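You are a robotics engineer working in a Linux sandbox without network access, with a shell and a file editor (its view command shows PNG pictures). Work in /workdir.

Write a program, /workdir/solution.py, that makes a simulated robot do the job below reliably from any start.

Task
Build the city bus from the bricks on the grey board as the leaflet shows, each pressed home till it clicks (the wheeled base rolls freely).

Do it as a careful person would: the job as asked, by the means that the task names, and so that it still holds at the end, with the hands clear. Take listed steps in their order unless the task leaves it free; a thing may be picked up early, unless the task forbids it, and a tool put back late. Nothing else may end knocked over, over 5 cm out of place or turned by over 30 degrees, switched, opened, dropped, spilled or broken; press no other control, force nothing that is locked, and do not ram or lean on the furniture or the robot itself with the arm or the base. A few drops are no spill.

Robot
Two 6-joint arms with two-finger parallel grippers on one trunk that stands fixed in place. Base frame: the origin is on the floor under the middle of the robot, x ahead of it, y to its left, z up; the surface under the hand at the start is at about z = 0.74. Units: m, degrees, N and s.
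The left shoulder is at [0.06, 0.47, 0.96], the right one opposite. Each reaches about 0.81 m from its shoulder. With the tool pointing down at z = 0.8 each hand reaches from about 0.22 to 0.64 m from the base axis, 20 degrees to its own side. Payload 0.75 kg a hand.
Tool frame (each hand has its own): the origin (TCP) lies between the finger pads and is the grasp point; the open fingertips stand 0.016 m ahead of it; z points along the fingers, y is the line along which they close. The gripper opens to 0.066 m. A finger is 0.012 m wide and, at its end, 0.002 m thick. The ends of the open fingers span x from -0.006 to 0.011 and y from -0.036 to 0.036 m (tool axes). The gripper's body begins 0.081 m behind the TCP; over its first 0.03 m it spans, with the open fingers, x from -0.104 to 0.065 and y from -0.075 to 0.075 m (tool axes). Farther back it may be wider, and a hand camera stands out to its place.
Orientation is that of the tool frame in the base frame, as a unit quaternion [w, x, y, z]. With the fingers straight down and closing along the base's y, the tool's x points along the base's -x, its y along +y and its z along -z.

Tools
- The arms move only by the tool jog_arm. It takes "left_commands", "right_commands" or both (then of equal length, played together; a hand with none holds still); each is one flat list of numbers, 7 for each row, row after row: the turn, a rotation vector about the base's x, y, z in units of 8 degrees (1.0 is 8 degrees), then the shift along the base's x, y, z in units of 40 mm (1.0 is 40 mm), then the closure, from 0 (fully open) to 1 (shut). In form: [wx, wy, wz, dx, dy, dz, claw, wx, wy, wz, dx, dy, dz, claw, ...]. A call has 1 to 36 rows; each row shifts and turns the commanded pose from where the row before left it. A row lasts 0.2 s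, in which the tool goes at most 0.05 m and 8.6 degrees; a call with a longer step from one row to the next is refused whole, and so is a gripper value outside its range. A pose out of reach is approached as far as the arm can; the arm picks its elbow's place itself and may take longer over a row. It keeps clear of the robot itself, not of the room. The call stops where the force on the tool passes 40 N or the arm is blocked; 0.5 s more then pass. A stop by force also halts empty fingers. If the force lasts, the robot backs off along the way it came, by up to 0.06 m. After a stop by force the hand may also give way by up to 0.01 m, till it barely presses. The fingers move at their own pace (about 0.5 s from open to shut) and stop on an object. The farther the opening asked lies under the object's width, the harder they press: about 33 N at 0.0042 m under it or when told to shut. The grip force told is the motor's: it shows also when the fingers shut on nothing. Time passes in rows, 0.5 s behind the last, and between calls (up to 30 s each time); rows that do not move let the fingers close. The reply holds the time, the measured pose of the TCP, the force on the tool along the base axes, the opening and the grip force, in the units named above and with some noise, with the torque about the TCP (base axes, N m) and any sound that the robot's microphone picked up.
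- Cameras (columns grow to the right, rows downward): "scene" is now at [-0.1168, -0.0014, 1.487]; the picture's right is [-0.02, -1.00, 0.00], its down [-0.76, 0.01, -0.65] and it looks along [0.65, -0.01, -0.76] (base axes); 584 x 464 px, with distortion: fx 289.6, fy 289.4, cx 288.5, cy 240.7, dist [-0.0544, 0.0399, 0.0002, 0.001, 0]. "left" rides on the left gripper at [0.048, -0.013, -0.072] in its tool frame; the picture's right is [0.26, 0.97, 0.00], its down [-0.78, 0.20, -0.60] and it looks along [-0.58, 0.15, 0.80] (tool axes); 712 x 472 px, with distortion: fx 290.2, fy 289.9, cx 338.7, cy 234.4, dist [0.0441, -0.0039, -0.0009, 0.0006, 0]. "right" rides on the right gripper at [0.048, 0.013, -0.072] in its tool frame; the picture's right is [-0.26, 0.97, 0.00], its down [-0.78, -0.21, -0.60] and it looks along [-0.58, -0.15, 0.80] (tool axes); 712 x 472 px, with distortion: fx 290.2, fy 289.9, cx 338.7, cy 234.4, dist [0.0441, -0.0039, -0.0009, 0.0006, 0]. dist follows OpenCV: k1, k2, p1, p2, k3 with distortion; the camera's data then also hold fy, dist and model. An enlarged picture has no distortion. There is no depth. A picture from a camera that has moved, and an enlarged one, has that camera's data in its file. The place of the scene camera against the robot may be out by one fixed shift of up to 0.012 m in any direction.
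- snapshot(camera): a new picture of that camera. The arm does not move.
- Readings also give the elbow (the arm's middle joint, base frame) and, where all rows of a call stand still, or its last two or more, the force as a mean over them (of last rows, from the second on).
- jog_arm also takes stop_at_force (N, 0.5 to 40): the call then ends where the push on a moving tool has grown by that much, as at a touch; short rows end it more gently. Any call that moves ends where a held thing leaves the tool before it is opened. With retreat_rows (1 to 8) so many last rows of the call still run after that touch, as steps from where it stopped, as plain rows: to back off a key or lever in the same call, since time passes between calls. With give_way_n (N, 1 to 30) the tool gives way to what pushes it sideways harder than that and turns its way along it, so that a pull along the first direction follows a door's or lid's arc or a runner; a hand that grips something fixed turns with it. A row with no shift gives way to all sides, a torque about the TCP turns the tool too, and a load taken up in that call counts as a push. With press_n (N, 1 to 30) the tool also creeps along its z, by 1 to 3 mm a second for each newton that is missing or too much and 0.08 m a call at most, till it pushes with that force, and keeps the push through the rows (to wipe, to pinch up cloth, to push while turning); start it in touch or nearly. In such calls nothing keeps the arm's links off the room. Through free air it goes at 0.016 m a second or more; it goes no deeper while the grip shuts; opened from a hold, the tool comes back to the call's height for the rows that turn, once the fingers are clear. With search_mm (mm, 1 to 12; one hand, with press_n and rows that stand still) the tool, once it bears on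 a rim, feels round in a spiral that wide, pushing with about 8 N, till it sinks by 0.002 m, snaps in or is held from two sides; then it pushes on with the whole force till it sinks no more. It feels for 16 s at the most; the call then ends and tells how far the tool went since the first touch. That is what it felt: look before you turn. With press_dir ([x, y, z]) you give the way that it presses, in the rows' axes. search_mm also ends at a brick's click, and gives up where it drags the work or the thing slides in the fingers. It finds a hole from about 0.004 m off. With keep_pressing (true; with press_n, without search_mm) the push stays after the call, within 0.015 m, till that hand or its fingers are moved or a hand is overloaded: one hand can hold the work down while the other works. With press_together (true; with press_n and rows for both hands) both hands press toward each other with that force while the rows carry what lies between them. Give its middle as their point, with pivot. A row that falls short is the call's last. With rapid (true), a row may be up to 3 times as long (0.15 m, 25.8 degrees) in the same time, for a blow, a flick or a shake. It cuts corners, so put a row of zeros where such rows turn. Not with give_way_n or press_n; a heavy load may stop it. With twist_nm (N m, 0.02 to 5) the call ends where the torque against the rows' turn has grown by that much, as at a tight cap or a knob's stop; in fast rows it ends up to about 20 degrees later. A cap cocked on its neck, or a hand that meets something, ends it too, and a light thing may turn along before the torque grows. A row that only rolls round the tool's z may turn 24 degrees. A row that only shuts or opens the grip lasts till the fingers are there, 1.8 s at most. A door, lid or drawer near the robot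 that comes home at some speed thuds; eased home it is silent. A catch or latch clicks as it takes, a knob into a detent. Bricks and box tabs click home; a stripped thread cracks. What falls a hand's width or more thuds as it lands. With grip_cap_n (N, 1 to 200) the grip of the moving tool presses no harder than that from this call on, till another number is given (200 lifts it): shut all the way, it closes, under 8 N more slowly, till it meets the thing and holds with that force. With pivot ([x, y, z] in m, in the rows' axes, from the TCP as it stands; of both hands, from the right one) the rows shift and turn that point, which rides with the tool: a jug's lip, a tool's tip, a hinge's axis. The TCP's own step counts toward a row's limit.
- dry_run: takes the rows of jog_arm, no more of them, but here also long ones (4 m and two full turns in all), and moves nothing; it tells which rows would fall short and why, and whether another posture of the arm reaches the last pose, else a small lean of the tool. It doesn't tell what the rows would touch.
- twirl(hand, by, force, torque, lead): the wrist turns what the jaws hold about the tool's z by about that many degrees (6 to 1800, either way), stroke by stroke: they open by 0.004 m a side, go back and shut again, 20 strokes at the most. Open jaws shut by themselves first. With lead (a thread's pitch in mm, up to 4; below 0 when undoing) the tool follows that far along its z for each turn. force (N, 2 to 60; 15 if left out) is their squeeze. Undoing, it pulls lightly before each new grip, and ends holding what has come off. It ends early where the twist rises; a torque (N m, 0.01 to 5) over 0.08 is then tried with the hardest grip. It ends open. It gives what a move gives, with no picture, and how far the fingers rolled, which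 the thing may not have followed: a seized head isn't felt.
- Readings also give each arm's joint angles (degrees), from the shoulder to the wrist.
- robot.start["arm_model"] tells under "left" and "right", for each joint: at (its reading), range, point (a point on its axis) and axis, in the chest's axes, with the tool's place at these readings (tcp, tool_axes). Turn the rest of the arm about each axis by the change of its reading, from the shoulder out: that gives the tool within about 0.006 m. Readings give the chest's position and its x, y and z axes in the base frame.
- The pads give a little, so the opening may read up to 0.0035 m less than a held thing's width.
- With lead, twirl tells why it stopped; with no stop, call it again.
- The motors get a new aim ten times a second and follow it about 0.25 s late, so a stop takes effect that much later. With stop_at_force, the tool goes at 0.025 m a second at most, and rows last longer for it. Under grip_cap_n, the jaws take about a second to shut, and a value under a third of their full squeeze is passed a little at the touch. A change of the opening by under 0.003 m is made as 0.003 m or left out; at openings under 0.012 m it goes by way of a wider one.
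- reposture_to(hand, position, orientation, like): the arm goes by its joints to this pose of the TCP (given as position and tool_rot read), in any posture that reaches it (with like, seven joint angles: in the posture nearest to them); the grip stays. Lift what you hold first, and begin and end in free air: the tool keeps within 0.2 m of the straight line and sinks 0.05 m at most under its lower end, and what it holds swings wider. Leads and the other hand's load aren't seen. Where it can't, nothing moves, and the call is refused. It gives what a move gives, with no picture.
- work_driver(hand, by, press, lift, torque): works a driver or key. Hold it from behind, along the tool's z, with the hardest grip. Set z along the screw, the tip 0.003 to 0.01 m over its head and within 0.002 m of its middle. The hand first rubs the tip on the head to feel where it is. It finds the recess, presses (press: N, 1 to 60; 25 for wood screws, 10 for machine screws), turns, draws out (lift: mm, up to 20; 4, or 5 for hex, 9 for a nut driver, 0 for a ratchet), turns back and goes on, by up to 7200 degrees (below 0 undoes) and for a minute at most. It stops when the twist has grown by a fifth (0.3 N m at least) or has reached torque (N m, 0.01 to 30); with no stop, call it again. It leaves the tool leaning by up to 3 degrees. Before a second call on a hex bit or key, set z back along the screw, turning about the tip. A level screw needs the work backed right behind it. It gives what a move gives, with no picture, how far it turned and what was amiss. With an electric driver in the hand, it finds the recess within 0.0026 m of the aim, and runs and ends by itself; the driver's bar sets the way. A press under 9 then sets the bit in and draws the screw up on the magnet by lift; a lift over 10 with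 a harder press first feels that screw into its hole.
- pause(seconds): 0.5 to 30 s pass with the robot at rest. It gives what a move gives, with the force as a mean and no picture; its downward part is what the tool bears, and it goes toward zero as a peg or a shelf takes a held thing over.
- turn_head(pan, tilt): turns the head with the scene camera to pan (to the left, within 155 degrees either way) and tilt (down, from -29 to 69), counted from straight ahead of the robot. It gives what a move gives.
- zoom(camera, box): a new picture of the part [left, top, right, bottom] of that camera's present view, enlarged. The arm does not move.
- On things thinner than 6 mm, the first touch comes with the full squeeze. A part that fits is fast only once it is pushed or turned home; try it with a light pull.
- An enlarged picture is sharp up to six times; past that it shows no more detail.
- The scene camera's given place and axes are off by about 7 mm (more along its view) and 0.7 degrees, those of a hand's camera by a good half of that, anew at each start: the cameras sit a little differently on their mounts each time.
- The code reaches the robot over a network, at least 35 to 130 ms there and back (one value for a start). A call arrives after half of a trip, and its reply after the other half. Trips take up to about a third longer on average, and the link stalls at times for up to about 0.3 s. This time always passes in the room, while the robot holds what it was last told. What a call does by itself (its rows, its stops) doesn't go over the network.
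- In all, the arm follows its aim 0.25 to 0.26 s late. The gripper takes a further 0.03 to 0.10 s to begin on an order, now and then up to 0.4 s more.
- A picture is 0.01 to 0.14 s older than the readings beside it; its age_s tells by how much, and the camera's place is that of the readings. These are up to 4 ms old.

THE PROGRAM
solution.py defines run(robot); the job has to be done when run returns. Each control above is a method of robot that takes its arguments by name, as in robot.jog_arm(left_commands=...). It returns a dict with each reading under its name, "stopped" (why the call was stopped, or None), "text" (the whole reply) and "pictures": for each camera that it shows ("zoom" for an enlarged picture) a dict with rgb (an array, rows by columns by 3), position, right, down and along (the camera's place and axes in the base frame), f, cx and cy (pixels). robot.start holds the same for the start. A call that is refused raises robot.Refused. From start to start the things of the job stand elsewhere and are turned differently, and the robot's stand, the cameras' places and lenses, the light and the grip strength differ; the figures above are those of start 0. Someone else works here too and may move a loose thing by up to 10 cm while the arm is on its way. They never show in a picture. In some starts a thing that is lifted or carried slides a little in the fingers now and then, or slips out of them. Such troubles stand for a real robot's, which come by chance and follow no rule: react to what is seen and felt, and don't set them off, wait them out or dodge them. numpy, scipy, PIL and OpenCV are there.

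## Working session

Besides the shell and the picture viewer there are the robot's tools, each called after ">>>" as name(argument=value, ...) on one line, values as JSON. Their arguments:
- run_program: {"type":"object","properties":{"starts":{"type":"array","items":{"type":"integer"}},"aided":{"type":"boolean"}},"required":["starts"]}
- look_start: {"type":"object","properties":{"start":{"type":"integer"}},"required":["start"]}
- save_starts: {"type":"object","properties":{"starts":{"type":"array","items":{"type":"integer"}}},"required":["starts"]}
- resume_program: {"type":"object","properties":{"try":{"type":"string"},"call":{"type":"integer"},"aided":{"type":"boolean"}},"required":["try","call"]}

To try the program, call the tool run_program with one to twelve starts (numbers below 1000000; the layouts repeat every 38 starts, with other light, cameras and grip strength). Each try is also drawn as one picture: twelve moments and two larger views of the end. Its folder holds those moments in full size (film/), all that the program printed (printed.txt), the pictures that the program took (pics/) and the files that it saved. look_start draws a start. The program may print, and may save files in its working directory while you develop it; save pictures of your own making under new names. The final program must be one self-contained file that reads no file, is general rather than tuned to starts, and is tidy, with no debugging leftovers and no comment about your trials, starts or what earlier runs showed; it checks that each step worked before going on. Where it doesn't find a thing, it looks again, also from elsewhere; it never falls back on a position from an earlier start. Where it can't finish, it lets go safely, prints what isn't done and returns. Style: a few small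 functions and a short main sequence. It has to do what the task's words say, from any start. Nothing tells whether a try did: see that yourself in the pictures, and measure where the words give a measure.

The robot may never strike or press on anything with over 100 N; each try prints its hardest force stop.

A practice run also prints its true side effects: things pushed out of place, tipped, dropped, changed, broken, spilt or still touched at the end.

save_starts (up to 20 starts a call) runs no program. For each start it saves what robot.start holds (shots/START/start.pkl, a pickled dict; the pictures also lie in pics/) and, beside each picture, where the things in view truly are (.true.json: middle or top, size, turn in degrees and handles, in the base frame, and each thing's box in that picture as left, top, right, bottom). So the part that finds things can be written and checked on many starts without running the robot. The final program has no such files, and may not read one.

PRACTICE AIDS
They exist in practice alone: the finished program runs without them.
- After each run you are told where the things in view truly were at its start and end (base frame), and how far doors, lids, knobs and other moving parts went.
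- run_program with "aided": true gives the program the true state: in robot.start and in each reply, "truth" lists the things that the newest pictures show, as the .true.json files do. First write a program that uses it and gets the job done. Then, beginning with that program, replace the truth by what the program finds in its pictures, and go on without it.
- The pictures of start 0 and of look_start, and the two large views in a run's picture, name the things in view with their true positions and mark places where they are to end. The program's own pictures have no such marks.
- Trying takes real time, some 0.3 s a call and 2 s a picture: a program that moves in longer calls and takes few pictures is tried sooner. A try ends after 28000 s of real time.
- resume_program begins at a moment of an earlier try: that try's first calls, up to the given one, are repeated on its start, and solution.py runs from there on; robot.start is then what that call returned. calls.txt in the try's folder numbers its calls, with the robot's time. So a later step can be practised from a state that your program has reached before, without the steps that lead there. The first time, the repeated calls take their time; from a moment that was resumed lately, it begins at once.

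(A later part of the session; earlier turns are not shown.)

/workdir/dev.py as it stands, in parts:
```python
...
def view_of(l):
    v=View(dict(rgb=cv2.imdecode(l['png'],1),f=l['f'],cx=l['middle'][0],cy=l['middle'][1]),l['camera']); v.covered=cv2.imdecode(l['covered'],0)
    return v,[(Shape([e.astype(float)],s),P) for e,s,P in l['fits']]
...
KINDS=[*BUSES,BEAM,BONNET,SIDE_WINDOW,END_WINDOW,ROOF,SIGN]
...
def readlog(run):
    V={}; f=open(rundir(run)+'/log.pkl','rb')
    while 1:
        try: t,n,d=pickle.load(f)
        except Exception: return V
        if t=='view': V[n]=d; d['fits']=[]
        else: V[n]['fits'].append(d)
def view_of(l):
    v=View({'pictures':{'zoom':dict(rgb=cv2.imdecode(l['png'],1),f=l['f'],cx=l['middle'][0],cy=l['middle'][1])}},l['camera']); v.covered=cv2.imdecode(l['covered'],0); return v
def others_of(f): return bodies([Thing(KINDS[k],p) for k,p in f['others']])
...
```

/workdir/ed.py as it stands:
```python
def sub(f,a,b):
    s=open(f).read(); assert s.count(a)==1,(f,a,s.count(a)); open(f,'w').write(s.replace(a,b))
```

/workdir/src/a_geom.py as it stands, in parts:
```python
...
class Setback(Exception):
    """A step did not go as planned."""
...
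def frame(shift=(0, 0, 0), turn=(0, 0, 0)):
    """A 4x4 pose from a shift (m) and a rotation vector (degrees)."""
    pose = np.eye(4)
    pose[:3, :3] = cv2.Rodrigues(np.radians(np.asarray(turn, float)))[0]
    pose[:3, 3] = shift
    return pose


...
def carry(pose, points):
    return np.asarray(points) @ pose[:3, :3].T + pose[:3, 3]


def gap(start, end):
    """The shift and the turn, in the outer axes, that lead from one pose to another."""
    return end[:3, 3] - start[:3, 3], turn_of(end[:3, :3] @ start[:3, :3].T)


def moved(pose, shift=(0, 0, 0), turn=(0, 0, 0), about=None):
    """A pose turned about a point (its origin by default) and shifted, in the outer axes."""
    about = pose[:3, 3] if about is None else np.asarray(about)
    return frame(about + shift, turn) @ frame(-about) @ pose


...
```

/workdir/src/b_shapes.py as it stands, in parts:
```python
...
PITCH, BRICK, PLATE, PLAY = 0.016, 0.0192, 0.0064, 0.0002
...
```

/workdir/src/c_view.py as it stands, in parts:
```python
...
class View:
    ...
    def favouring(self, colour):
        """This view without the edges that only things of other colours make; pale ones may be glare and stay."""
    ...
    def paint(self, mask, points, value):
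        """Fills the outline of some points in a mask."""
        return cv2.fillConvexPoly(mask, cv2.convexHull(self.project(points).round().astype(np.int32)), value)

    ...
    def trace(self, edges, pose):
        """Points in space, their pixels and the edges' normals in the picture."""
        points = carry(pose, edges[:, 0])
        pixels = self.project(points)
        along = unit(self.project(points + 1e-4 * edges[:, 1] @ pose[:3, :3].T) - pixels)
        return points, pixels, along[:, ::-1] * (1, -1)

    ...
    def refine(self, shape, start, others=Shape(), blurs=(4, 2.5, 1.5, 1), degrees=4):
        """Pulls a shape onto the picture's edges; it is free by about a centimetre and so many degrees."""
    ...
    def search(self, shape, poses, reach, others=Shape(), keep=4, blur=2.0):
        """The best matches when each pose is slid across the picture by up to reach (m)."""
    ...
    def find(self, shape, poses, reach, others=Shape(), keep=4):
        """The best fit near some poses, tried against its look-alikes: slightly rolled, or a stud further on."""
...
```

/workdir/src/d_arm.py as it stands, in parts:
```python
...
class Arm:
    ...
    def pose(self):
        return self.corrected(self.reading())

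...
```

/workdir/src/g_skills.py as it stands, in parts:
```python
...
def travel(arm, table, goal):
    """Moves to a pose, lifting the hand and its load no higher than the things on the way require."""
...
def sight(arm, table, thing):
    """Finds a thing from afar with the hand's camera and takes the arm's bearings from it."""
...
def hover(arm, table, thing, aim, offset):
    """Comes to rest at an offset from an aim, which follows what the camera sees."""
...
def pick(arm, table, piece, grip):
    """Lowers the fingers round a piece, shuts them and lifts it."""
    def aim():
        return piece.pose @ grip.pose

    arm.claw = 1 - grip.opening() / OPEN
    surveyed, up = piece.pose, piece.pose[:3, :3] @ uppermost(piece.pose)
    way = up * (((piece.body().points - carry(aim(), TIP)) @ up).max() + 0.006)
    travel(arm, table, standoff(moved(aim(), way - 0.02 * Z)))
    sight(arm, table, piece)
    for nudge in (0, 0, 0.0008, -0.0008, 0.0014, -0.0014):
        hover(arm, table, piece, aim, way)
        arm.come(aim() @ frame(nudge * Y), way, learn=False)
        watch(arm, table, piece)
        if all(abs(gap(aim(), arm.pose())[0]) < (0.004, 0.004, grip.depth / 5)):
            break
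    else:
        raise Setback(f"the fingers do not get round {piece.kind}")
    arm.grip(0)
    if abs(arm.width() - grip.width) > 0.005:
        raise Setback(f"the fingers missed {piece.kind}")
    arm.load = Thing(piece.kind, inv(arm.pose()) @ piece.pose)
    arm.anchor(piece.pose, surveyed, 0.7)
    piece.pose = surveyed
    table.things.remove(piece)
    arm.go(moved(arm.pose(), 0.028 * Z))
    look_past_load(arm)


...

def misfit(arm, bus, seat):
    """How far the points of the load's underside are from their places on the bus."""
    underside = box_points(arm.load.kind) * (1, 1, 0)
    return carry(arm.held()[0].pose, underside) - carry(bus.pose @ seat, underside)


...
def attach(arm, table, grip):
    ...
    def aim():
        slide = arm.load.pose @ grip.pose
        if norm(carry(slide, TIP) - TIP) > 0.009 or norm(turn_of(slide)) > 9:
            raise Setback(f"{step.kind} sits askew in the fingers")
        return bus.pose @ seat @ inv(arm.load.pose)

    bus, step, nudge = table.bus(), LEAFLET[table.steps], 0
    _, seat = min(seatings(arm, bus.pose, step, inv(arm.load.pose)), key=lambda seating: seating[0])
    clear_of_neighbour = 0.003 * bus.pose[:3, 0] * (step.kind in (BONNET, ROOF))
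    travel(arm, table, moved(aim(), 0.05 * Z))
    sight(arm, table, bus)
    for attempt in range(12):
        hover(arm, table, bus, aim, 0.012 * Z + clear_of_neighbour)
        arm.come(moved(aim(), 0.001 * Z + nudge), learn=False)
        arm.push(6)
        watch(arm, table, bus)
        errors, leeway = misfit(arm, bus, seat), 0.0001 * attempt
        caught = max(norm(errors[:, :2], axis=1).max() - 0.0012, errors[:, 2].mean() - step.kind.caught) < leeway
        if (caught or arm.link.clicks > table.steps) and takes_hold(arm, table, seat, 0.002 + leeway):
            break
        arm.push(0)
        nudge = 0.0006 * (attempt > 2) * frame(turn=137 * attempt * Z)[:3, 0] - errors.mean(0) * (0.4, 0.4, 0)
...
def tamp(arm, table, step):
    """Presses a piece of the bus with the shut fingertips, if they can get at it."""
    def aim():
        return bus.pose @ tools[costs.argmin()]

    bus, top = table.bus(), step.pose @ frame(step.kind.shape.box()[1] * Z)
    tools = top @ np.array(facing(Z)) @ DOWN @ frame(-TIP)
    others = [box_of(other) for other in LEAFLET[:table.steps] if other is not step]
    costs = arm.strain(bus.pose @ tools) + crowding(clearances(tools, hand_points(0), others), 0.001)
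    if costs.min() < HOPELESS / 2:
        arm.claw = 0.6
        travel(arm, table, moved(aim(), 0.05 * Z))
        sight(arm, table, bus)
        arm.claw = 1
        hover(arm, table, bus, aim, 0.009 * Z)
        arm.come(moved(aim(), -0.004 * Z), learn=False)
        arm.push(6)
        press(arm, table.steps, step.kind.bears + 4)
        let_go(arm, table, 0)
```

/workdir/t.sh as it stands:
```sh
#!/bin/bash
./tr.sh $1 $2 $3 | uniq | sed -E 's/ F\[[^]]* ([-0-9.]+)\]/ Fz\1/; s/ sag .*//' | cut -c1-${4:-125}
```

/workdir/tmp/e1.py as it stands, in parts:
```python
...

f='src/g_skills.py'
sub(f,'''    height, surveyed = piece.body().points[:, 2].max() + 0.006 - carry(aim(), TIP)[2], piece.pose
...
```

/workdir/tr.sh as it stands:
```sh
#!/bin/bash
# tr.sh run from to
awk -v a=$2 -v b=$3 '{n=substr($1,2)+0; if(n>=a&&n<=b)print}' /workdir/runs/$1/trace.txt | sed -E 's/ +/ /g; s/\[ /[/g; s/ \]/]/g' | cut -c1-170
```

```bash
cd /workdir && cat see.py dev.py; python see.py 019_start13 2 712 fit 125 127 144 152
```

```text
# see.py run cols width raw|fit n...
exec(open('/workdir/dev.py').read())
V=readlog(sys.argv[1]); ims=[]; ns=[]
for a in sys.argv[5:]:
    lo,hi=(a.split('-')*2)[:2]; ns+=[n for n in V if int(lo)<=n<=int(hi)]
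for n in ns:
    v=view_of(V[n]); im=cv2.resize(v.rgb[:,:,::-1],None,fx=2,fy=2,interpolation=cv2.INTER_CUBIC); im=np.uint8(255*(im/255.)**.7)
    if sys.argv[4]=='fit':
        for i,f in enumerate(V[n]['fits']): draw(v,KINDS[f['kind']].shape,f['pose'],im,others_of(f),[(0,255,0),(255,255,0),(255,0,255)][i%3])
    cv2.putText(im,str(n),(10,60),0,2,(0,255,255),4); ims.append(im)
grid(ims,int(sys.argv[2]),w=int(sys.argv[3])); print(ns)
import glob, pickle, sys, time, json
for f in sorted(glob.glob('/workdir/src/[a-y]_*.py')): exec(compile(open(f).read(), f, 'exec'))
np.set_printoptions(precision=2, suppress=True, linewidth=200)
def draw(v, shape, pose, im=None, others=None, col=(0,255,0), up=2):
    if im is None: im=cv2.resize(v.rgb[:,:,::-1],None,fx=up,fy=up,interpolation=cv2.INTER_CUBIC)
    e=v.visible(shape,pose,others or Shape())
    if len(e)==0: return im
    for p in v.trace(e,pose)[1]:
        cv2.circle(im,tuple(np.round(((p+0.5)*up-0.5)*8).astype(int)),6,col,-1,cv2.LINE_AA,3)
    return im
def grid(ims,cols,out='/workdir/tmp/a.png',w=None):
    if w: ims=[cv2.resize(i,(w,int(i.shape[0]*w/i.shape[1])),interpolation=cv2.INTER_AREA) for i in ims]
    H=max(i.shape[0] for i in ims); W=max(i.shape[1] for i in ims)
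    ims=[np.pad(i,((0,H-i.shape[0]),(0,W-i.shape[1]),(0,0))) for i in ims]
    while len(ims)%cols: ims.append(np.zeros_like(ims[0]))
    cv2.imwrite(out,np.vstack([np.hstack(ims[i:i+cols]) for i in range(0,len(ims),cols)]))
SH={'black wheeled base':base_shape(),'blue one-by-eight brick':brick_shape(8,1,BRICK),'red two-by-four sloped brick':slope_shape(),
 'yellow one-by-four window frame':window_shape(),'white one-by-four window frame':window_shape(),'red four-by-four building plate':brick_shape(4,4,PLATE),'yellow one-by-two brick':brick_shape(2,1,BRICK)}
def tpose(t):
    return frame((*t['centre'][:2],t['foot_top_z'][0]),(0,0,t['yaw']+(90 if 'slope' in t['name'] else 0)))
def load(run):
    L=pickle.load(open(f'/workdir/runs/{run}/log.pkl','rb')); return L
def view_of(l):
    v=View(dict(rgb=cv2.imdecode(l['png'],1),f=l['f'],cx=l['middle'][0],cy=l['middle'][1]),l['camera']); v.covered=cv2.imdecode(l['covered'],0)
    return v,[(Shape([e.astype(float)],s),P) for e,s,P in l['fits']]
def pic(l):
    z=dict(l['pic']); z['rgb']=cv2.imdecode(z['rgb'],1); return z
class Fake:
    """replays scene zooms of run 010 by warping the stored pictures"""
    def __init__(s,n):
        s.start=pickle.load(open(f'/workdir/shots/{n}/start.pkl','rb')); L=[l for l in load(f'010_start{n}') if 'pic' in l]; s.P=[pic(l) for l in L]; s.truth=L[0]['truth']; s.n=0
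    def turn_head(s,**k): return {}
    def zoom(s,camera,box):
        s.n+=1; W=s.P[0]; k=584/(box[2]-box[0]); z=dict(W,f=W['f']*k,cx=(W['cx']-box[0])*k,cy=(W['cy']-box[1])*k); out=np.zeros((464,584,3),np.uint8)
        K=lambda p:np.array([[p['f'],0,p['cx']],[0,p['f'],p['cy']],[0,0,1]])@np.array([p[a] for a in('right','down','along')])
        def cost(p):
            c=K(p)@inv(K(z))@(292,232,1); return norm(c[:2]/c[2]-(292,232))/150+abs(np.log(p['f']/z['f']))*2
        for p in sorted(s.P,key=cost)[::-1]: cv2.warpPerspective(p['rgb'],K(z)@inv(K(p)),(584,464),out,cv2.INTER_CUBIC,cv2.BORDER_TRANSPARENT)
        z['rgb']=out; return {'pictures':{'zoom':z}}
def sub(f,a,b):
    s=open(f).read(); assert s.count(a)==1,(f,a,s.count(a)); open(f,'w').write(s.replace(a,b))
KINDS=[*BUSES,BEAM,BONNET,SIDE_WINDOW,END_WINDOW,ROOF,SIGN]
def rundir(run): return glob.glob(f'/workdir/runs/{run}*')[0] if 'start' not in run else f'/workdir/runs/{run}'
def readlog(run):
    V={}; f=open(rundir(run)+'/log.pkl','rb')
    while 1:
        try: t,n,d=pickle.load(f)
        except Exception: return V
        if t=='view': V[n]=d; d['fits']=[]
        else: V[n]['fits'].append(d)
def view_of(l):
    v=View({'pictures':{'zoom':dict(rgb=cv2.imdecode(l['png'],1),f=l['f'],cx=l['middle'][0],cy=l['middle'][1])}},l['camera']); v.covered=cv2.imdecode(l['covered'],0); return v
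def others_of(f): return bodies([Thing(KINDS[k],p) for k,p in f['others']])
def mm(T): return '%s%s'%((T[:3,3]*1000).round(1),turn_of(T).round(1))
def surveys(run):
    """groups of consecutive scene zooms of a run"""
    G=[]; last=-9
    for j in sorted(glob.glob(rundir(run)+'/pics/*_zoom.json'),key=lambda j:int(j.split('/')[-1].split('_')[0])):
        d=json.load(open(j)); n=int(j.split('/')[-1].split('_')[0])
        if d['position'][2]>1.4:
            if n>last+3: G.append([])
            G[-1].append(dict(d,file=j[:-4]+'png')); last=n
    return G
class FakeRun(Fake):
    Refused=KeyError
    def __init__(s,run): s.start=pickle.load(open('/workdir/shots/0/start.pkl','rb')); s.G=surveys(run); s.n=0; s.use(0); s.W=s.P[0]
    def use(s,i): s.P=([s.W] if i else [])+[dict(d,rgb=cv2.imread(d['file'])[:,:,::-1].copy()) for d in s.G[i]]
[125, 127, 144, 152]
```

View /workdir/tmp/a.png

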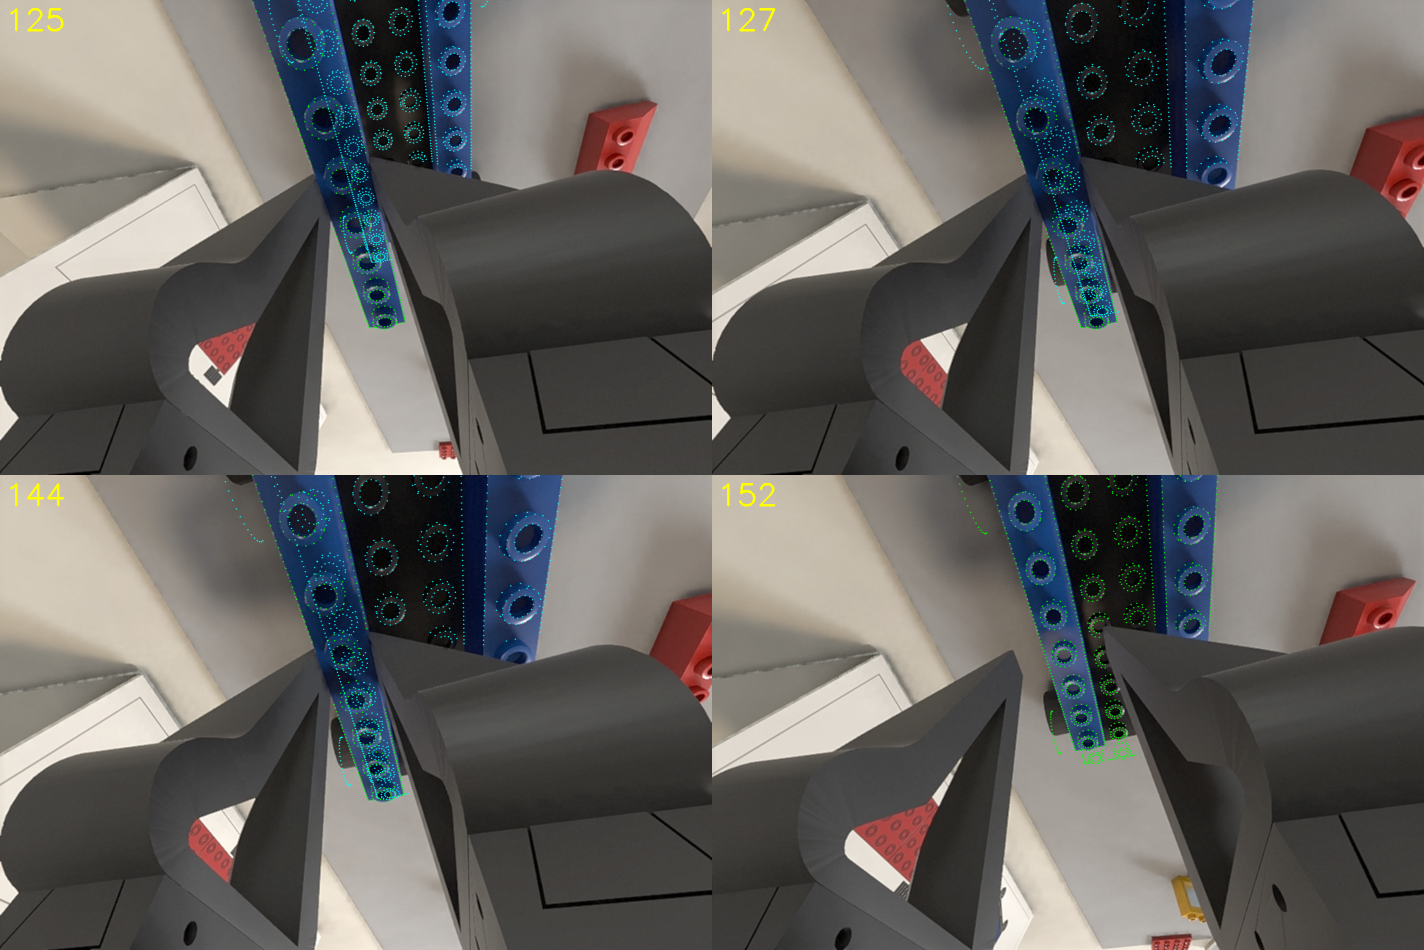

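```bash
cd /workdir; cat > tmp/t30.py <<'E'
exec(open('/workdir/dev.py').read())
from collections import defaultdict
R=defaultdict(list)
for run in sys.argv[1:]:
    V=readlog(run)
    for n,l in V.items():
        if l['camera'][2,3]>1.3: continue
        if not any(f['reach']>.02 for f in l['fits']): continue
        v=view_of(l)
        for f in l['fits']:
            k=KINDS[f['kind']]; o=others_of(f); held=f is not l['fits'][-1]
            w=v.favouring(k.colour) if held else v
            m=w.refine(k.shape,f['pose'],o,(2,1)).merit
            def riv(h):
                r=w.refine(k.shape,f['pose']@frame(h),o,(2,1))
                return r.merit if norm(gap(r.pose,f['pose'])[0])>.008 else -99
            R[(f['kind'],held,len(l['fits'])>1)].append((m-max(riv(s*PITCH*X) for s in(-1,1)),m-max(riv(s*PITCH*Y) for s in(-1,1))))
            if held: v.paint(v.covered,carry(f['pose'],1.03*k.shape.points),1)
for key in sorted(R):
    a=np.array(R[key]); print(key,KINDS[key[0]],len(a),'x',np.sort(a[:,0])[:6].round(),'y',np.sort(a[:,1])[:4].round())
E
python tmp/t30.py 018_start12 018_start19 019_start{4,9,13,14,15}
```

```text
(0, False, False) the black wheeled base 7 x [46. 47. 49. 63. 73. 73.] y [242. 251. 253. 257.]
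(0, False, True) the black wheeled base 8 x [19. 24. 25. 28. 30. 32.] y [ 83. 100. 108. 124.]
(1, False, False) the black wheeled base 2 x [72. 79.] y [267. 333.]
(1, False, True) the black wheeled base 7 x [-2.  0.  1.  1.  2.  2.] y [164. 169. 176. 179.]
(2, False, False) the black wheeled base 2 x [ 81. 160.] y [463. 467.]
(2, False, True) the black wheeled base 15 x [ 11.  11.  17.  68. 110. 115.] y [179. 180. 185. 217.]
(3, False, True) the black wheeled base 6 x [13. 15. 22. 39. 41. 48.] y [240. 243. 265. 269.]
(4, False, True) the black wheeled base 7 x [64. 69. 69. 86. 89. 89.] y [243. 254. 271. 310.]
(5, False, True) the black wheeled base 7 x [229. 250. 251. 265. 272. 276.] y [291. 348. 389. 407.]
(6, False, True) the black wheeled base 6 x [281. 322. 340. 344. 362. 386.] y [431. 454. 522. 524.]
(7, False, True) the black wheeled base 7 x [ 82.  89. 112. 125. 132. 133.] y [36. 53. 56. 59.]
(8, False, True) the black wheeled base 8 x [144. 158. 163. 165. 175. 194.] y [ 96. 102. 108. 116.]
(9, False, False) the black wheeled base 3 x [262. 262. 286.] y [288. 304. 335.]
(9, False, True) the black wheeled base 7 x [218. 218. 222. 226. 245. 250.] y [262. 273. 279. 281.]
(11, False, False) the blue 1x8 brick 34 x [12. 12. 12. 13. 14. 15.] y [12. 45. 54. 56.]
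(11, False, True) the blue 1x8 brick 4 x [-inf -inf   2.  nan] y [-inf -inf -inf  71.]
(11, True, True) the blue 1x8 brick 23 x [-inf -inf   2.   2.   6.   7.] y [-inf -inf  -7.  -2.]
(12, False, False) the red sloped brick 20 x [69. 73. 75. 76. 76. 77.] y [114. 115. 117. 118.]
(12, True, True) the red sloped brick 15 x [59. 61. 65. 67. 67. 67.] y [181. 193. 196. 203.]
(13, False, False) the yellow window 19 x [26. 34. 38. 39. 39. 41.] y [95. 95. 96. 99.]
(13, True, True) the yellow window 13 x [47. 49. 53. 59. 61. 64.] y [ 86.  97. 100. 106.]
(14, False, False) the white window 26 x [26. 30. 30. 33. 36. 36.] y [86. 86. 89. 89.]
(14, True, True) the white window 14 x [-inf  42.  44.  44.  48.  50.] y [-inf  84.  87.  94.]
(15, False, False) the red 4x4 plate 32 x [ 76. 106. 116. 122. 124. 125.] y [101. 101. 111. 113.]
(15, True, True) the red 4x4 plate 15 x [128. 134. 136. 136. 139. 148.] y [125. 126. 130. 142.]
(16, False, False) the yellow 1x2 brick 15 x [38. 41. 41. 42. 42. 43.] y [53. 60. 63. 64.]
(16, True, True) the yellow 1x2 brick 7 x [53. 53. 54. 58. 60. 63.] y [55. 66. 66. 67.]
```

```bash
cd /workdir && cat > tmp/t31.py <<'E'
import re,sys,glob,numpy as np
for r in sorted(glob.glob('runs/01[3-9]_*')+glob.glob('runs/02*')):
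    held=False; lastn=None
    try: L=open(r+'/trace.txt')
    except: continue
    for l in L:
        n=l[1:l.find(']')]
        if 'grip 0' in l: held=True
        if 'let_go' in l or 'withdraw' in l: held=False
        if 'left the tool' in l and '!!' in l: print(r,n,'LEFT',mv)
        if 'MOVE' in l: mv=l.split('cost')[0][5:]
        m=re.search(r'fit (\w+) (\S+) \[(.*)\]\[(.*)\]',l)
        if m and held and n!=lastn:
            s,t=[np.array(x.split(),float) for x in m.group(3,4)]
            if np.linalg.norm(s)>4.5 or np.linalg.norm(t)>7: print(r,n,m[1],m[2],s,t,mv)
        if m: lastn=n
E
python tmp/t31.py | cut -c6-150
```

```text
013_start8 99 blue 0.79/154 [0.2 0.1 1.3] [-8.9 -0.   0.1] MOVE step 1 left the blue 1x8 brick 
013_start8 133 black 0.79/240 [6.3 3.5 0.8] [ 0.2 -0.  -0.8]  MOVE step 1 right the blue 1x8 brick 
013_start8 182 black 0.79/254 [-5.5  0.6  6.1] [0.6 3.7 0.6]  MOVE step 2 right the red sloped brick 
013_start8 280 black 0.74/378 [ 9.7 10.3  5.4] [ 1.5 -3.5 -0.2]  MOVE step 4 right the yellow window 
013_start8 396 black 0.70/757 [ 1.9 -2.7 -3.2] [-0.7  0.6  0.3]  MOVE step 6 right the white window 
013_start8 428 black 0.74/214 [-8.4  9.5 -1.1] [3.7 2.2 1.1]  MOVE step 7 right the red 4x4 plate 
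013_start8 493 black 0.68/143 [-0.8  0.6  5.3] [ 0.8 -1.1  0.6]  MOVE step 8 right the red 4x4 plate 
013_start8 539 red 0.28/-56 [-6.9  0.4  3.8] [-0.4  9.2 -0.7]  MOVE step 8 right the red 4x4 plate 
014_start10 238 red 0.84/121 [-0.1  3.7  1.9] [22.7  0.3  0.6]  MOVE step 2 right the red sloped brick 
014_start10 242 red 0.83/113 [ 0.  -1.8 -7.4] [-0.5 -0.6  0.1]  MOVE step 2 right the red sloped brick 
014_start12 385 yellow 0.87/122 [-0.2  2.4  5.4] [ 4.9  0.1 -0.1]  MOVE step 4 right the yellow window 
014_start6 313 yellow 0.73/106 [0.7 3.4 8.3] [ 5.8 -0.5  0. ]  MOVE step 3 right the yellow window 
015_start10 454 LEFT  MOVE step 7 right the red 4x4 plate 
015_start10 602 LEFT  MOVE step 7 right the red 4x4 plate 
015_start12 335 yellow 0.87/111 [ -1.    1.6 -13.6] [ 1.7  0.8 -0.8]  MOVE step 4 right the yellow window 
015_start12 514 white 0.84/167 [ 0.3  0.5 -5.3] [ 0.6 -0.8 -0.2]  MOVE step 6 right the white window 
015_start12 545 LEFT  MOVE step 7 right the red 4x4 plate 
015_start12 604 LEFT  MOVE step 7 right the red 4x4 plate 
015_start18 282 yellow 0.83/146 [ 0.2 -9.3  9.9] [-15.8  -0.1   0.3]  MOVE step 3 right the yellow window 
015_start18 318 black 0.53/262 [ 1.6 -4.1 -1.4] [-1.4 -1.1 -0.1]  MOVE step 3 right the yellow window 
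015_start19 492 LEFT  MOVE step 8 right the red 4x4 plate 
016_start0 65 LEFT MOVE step 0 right the black wheeled base 
016_start0 326 yellow 0.77/134 [-0.2  0.8 -5.2] [ 1.2  0.2 -0.3]  MOVE step 4 right the yellow window 
016_start12 96 LEFT MOVE step 1 left the blue 1x8 brick 
016_start12 151 blue 0.52/46 [-6.5  0.3 -0.6] [ 0.7  0.1 -0.1]  MOVE step 1 right the blue 1x8 brick 
016_start12 155 blue 0.54/62 [-6.7  2.3 -0.6] [-2.1 -1.2 -1.8]  MOVE step 1 right the blue 1x8 brick 
016_start12 242 blue 0.64/101 [ 1.7 -2.4  3.7] [-0.  -2.3 -0.4]  MOVE step 1 right the blue 1x8 brick 
016_start12 306 blue 0.64/87 [ 3.9 -3.1  7.8] [ 2.3 -4.1 -0.6]  MOVE step 1 right the blue 1x8 brick 
016_start19 296 white 0.83/156 [-0.2  0.3 -5.9] [ 0.5  0.4 -0.2]  MOVE step 5 left the white window 
018_start19 261 yellow 0.74/63 [ -0.2  -0.6 -14.1] [-0.7  0.9 -1.2]  MOVE step 4 right the yellow window 
018_start19 412 white 0.71/90 [-0.1  0.4 -5.6] [ 0.7  0.  -0.2]  MOVE step 6 right the white window 
019_start15 127 blue 0.70/125 [-0.4 -0.4 -4.6] [-1.4  0.6 -0.2]  MOVE step 1 right the blue 1x8 brick 
019_start15 712 red 0.81/220 [0.1 0.1 4.6] [ 0.6 -2.6  0.3]  MOVE step 8 right the red 4x4 plate 
019_start15 790 red 0.78/184 [0.  9.1 3.5] [ 1.8 -0.2  0.2]  MOVE step 8 right the red 4x4 plate 
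019_start4 385 white 0.75/103 [ 0.2  0.7 -5.5] [ 0.9 -0.3  0.2]  MOVE step 6 right the white window 
019_start4 440 LEFT  MOVE step 7 right the red 4x4 plate 
019_start9 459 red 0.73/256 [-0.   0.2 -9.2] [ 1.4  0.2 -0.2]  MOVE step 8 left the red 4x4 plate 
```

```bash
cd /workdir && python - <<'E'
from ed import sub
f='src/g_skills.py'
sub(f,'''def misfit(arm, bus, seat):''','''def line_up(arm, table, aim, offset):
    """Hovers over the bus after a look at its end, because along its middle one stud looks like the next."""
    bus = table.bus()
    for _ in range(3):
        lengthwise, _, _, ahead = (inv(bus.pose) @ aim())[0]
        travel(arm, table, moved(aim(), 0.05 * Z + (0.06 - ahead * lengthwise) * lengthwise * bus.pose[:3, 0]))
        sight(arm, table, bus)
        sighted = bus.pose
        hover(arm, table, bus, aim, offset)
        if abs((inv(sighted) @ bus.pose)[0, 3]) < 0.4 * PITCH:
            return
    raise Setback("the bus does not stand still")


def misfit(arm, bus, seat):''')
sub(f,'''    travel(arm, table, moved(aim(), 0.05 * Z))
    sight(arm, table, bus)
    for attempt in range(12):
        hover(arm, table, bus, aim, 0.012 * Z + clear_of_neighbour)
''','''    for attempt in range(12):
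        line_up(arm, table, aim, 0.012 * Z + clear_of_neighbour)
''')
sub(f,'''        arm.claw = 0.6
        travel(arm, table, moved(aim(), 0.05 * Z))
        sight(arm, table, bus)
        arm.claw = 1
        hover(arm, table, bus, aim, 0.009 * Z)
''','''        arm.claw = 1
        line_up(arm, table, aim, 0.009 * Z)
''')
E
grep -E "MOVE|SETBACK" runs/019_start14/trace.txt | sed -n 4,24p | sed -E 's/ +/ /g; s/ t[0-9]+ cpu.*//' | cut -c1-190
```

```text
[63] MOVE step 0 right the blue 1x8 brick cost 18 at [ 379.1 -224.8 746. ][-0. -0. 89.8] to None w16 bother 0.0
[81] SETBACK TEST DROP
[93] MOVE step 0 left the blue 1x8 brick cost 21 at [365.6 123.7 746. ][-0. -0. 92.1] to [375.7 10.6 746. ][-0. -0. 90.3] w16 bother 0.0
[119] MOVE step 0 right the blue 1x8 brick cost 10 at [376.2 10.7 746.4][-0.4 -0. 90.1] to None w16 bother 0.0
[171] MOVE step 1 right the red sloped brick cost 22 at [ 419.1 -246.1 746. ][ -0. 0. -91.2] to [ 406.4 -109.2 746. ][ 0. -0. 0.3] w64 bother 0.0
[177] SETBACK the red sloped brick is not where it was
[187] MOVE step 1 right the red sloped brick cost 23 at [ 419.3 -246.2 746. ][ 0. 0. -91.] to [ 406.4 -109.2 746. ][ 0. 0. -179.7] w64 bother 0.0
[214] MOVE step 1 right the black wheeled base cost 33 at [ 541.9 -259.1 745.8][ -0. -0. 106.2] to [435.8 -19. 746. ][ 0. -0. 0.3] w64 bother 0.5
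[240] MOVE step 1 right the blue 1x8 brick cost 36 at [ 459.2 -295.5 753.8][63.8 77.2 77.2] to [ 417.5 -283.3 753.8][ 81. -46.5 -46.5] w23 bother 0.0
[270] MOVE step 1 right the blue 1x8 brick cost 37 at [ 419.1 -283. 754.1][ 81.1 -46.7 -46.2] to [ 384.6 -519.2 747.8][ 87.8 -23.3 -23.3] w23 bother 0.0
[299] MOVE step 1 right the blue 1x8 brick cost 37 at [ 383.7 -513.8 747.8][ 87.9 -22.5 -22.5] to [ 411.8 -517.9 747.8][ 89.5 -11.5 -11.5] w23 bother 0.0
[329] MOVE step 1 right the blue 1x8 brick cost 37 at [ 412. -519.3 747.8][ 89.3 -12.1 -12.1] to [ 411.8 -517.9 747.8][ 89.5 -11.5 -11.5] w23 bother 0.0
[357] MOVE step 1 right the blue 1x8 brick cost 37 at [ 412.7 -518.2 747.9][ 89.7 -11.4 -11.2] to [ 384.6 -519.2 747.8][ 87.8 -23.3 -23.3] w23 bother 0.0
[383] MOVE step 1 right the blue 1x8 brick cost 37 at [ 385.1 -518.7 747.8][ 88.3 -22.9 -22.9] to [ 384.6 -519.2 747.8][ 87.8 -23.3 -23.3] w23 bother 0.0
[464] SETBACK the blue 1x8 brick is not in sight
[489] MOVE step 1 right the black wheeled base cost 48 at [443.2 -18.8 745.8][ 0. -0. -0.1] to [ 542.2 -258.4 746. ][ -0. -0. 105.3] w64 bother 0.5
[529] MOVE step 1 right the blue 1x8 brick cost 56 at [ 341.2 -534.8 747.8][ 2.3 126.2 126.2] to [ 403.5 -256.2 753.8][ 75.9 -57.9 -57.9] w23 bother 0.0
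[560] MOVE step 1 right the blue 1x8 brick cost 29 at [ 407.8 -264.8 753.8][ 75.7 -58.2 -58.2] to [420.8 -7.4 809.8][ 69.5 -69.1 69.5] w23 bother 2.0
[593] MOVE step 1 right the blue 1x8 brick cost 24 at [433.9 -0.5 809.7][ 68.3 69.9 -68.3] to [ 407.2 -259.2 746. ][ -0. -0. 105.3] w16 bother 2.0
[625] MOVE step 1 right the blue 1x8 brick cost 15 at [ 409. -259.9 741.4][ 0.2 -0.6 105.2] to None w16 bother 0.0
[658] MOVE step 2 right the red sloped brick cost 11 at [ 407.3 -107.9 746.8][ 0.4 0.4 -179.1] to None w64 bother 0.0
```

```bash
cd /workdir && ./t.sh 019_start14 398 489 110 | grep -vE "go |GO |withdraw" | awk '!s[$1 $2 $3]++' | head -60; python see.py 019_start14 3 480 fit 409-421
```

```text
[401] let_go
[402] push 0 [0. 0.3 0.5] Fz2. w22.3
[403] grip 37 Fz-0.8 w37.4 0.1
[411] fit blue 0.00/-84 [0. -5.7 0.7][-14. 0. 0.]
[412] fit black 0.68/578 [-15.8 0. -0.2][0. -0.1 0.]
[413] fit blue 0.44/45 [-5.4 8.5 -6.9][17.4 1.6 1.1]
[414] fit blue 0.40/14 [48.7 -0.8 0.8][-0.1 -2.7 -2.5]
[414] survey missing ['the blue 1x8 brick'] clicks 1 steps 1
[421] fit blue 0.32/-6 [1. 1.8 -0.][-0.3 -0. -0.]
[421] survey missing ['the blue 1x8 brick'] clicks 1 steps 1
[430] fit blue 0.47/7 [-0.3 -0.8 0.1][-0.1 -0. -0.9]
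[430] survey missing ['the blue 1x8 brick'] clicks 1 steps 1
[438] survey missing ['the blue 1x8 brick'] clicks 1 steps 1
[446] survey missing ['the blue 1x8 brick'] clicks 1 steps 1
[454] survey missing ['the blue 1x8 brick'] clicks 1 steps 1
[462] survey missing ['the blue 1x8 brick'] clicks 1 steps 1
[464] SETBACK the blue 1x8 brick is not in sight
[469] fit black 0.67/576 [-15.8 0. -0.2][0.1 -0.1 0.]
[470] fit blue 0.00/-122 [11. 0. 2.7][0. -28. 0.]
[471] fit blue 0.00/-111 [11. 0. 2.7][0. -28. 0.]
[471] survey missing ['the blue 1x8 brick'] clicks 1 steps 1
[478] fit blue 0.61/2 [-1.6 -19.9 1.2][0.4 0.1 -0.5]
[478] survey missing ['the blue 1x8 brick'] clicks 1 steps 1
[487] fit blue 0.87/273 [-16. 0.6 0.5][-0.1 0. -0.1]
[487] survey missing [] clicks 1 steps 1
[489] MOVE step 1 right the black wheeled base cost 48 at [443.2 -18.8 745.8][0. -0. -0.1] to [542.2 -258.4 74
[489] pick
[411, 412, 413, 414, 421]
```

View /workdir/tmp/a.png

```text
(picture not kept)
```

```bash
cd /workdir; ./t.sh 019_start14 384 405 130 ; python see.py 019_start14 3 480 fit 389-398
```

```text
[384] GO [-0.1 0.5 -2.1] [0.1 0.4 -0.4] Fz5. w37.4
[385] fit blue 0.96/126 [0.3 -0.1 0.7][-0.3 0.1 0.2]
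[385] anchor [9. -3.7 0.9] [-1.6 1.5 -6.] q [-12. -71. 115. 3. 45. 10.]
[386] go [-0.7 -0. -1.9] [0.3 0.4 -0.4] Fz4. w37.4
[387] fit blue 0.93/125 [0.3 0.4 -0.3][0.4 -0.1 0.4]
[388] go [0.9 0.1 0.8] [-0. -0.1 0.1] Fz5. w37.4
[389] fit blue 0.95/134 [0.3 0.5 0.5][-0.3 0.1 -0.7]
[390] GO [-0.3 -1.2 0.1] [-0.1 -0.1 0.2] Fz4.6 w37.4
[391] fit blue 0.92/122 [-0.5 -0.7 -0.5][0.1 -0. 0.7]
[392] grip 0 Fz7. w22.3 33.2
[392] anchor [8.8 -4. 0.7] [-1.6 1.8 -6.] q [-12. -57. 118. 5. 29. 7.]
[393] go [1.1 -0.4 3.1] [-0. -0.2 0.3] Fz-8.7 w22.3
[394] fit blue 0.92/99 [0.1 0.3 1.7][0.2 -0.2 -0.1]
[394] put
[395] GO [1.3 -1. 1.1] [-0.1 -0.5 -0.3] Fz-7.7 w22.3
[396] go [-1.5 -0.5 -2.] [-0.1 0.3 -0.3] Fz4.4 w22.3
[397] fit blue 0.92/102 [-0. -0.1 0.][0. 0. 0.1]
[398] GO [-0.9 0.1 -0.3] [0.1 0.3 -0.2] Fz4.2 w22.3
[399] GO [-0.3 0.3 -1.7] [0.1 0.1 0.5] Fz4.7 w22.3
[400] GO [-0.2 0. 1.7] [0.2 0.1 0.5] Fz19.4 w22.3
[401] GO [1.7 0.1 5.5] [-0.2 -0.3 0.6] Fz31.3 w22.3
[401] let_go
[402] push 0 [0. 0.3 0.5] Fz2. w22.3
[403] grip 37 Fz-0.8 w37.4 0.1
[404] go [0.6 0. 1.5] [-0. -0.2 -0.1] Fz-7.9 w37.4
[404] withdraw
[405] GO [-1.5 0.3 0.9] [0.2 -0.5 0.5] Fz-7.6 w37.4
[389, 391, 394, 397]
```

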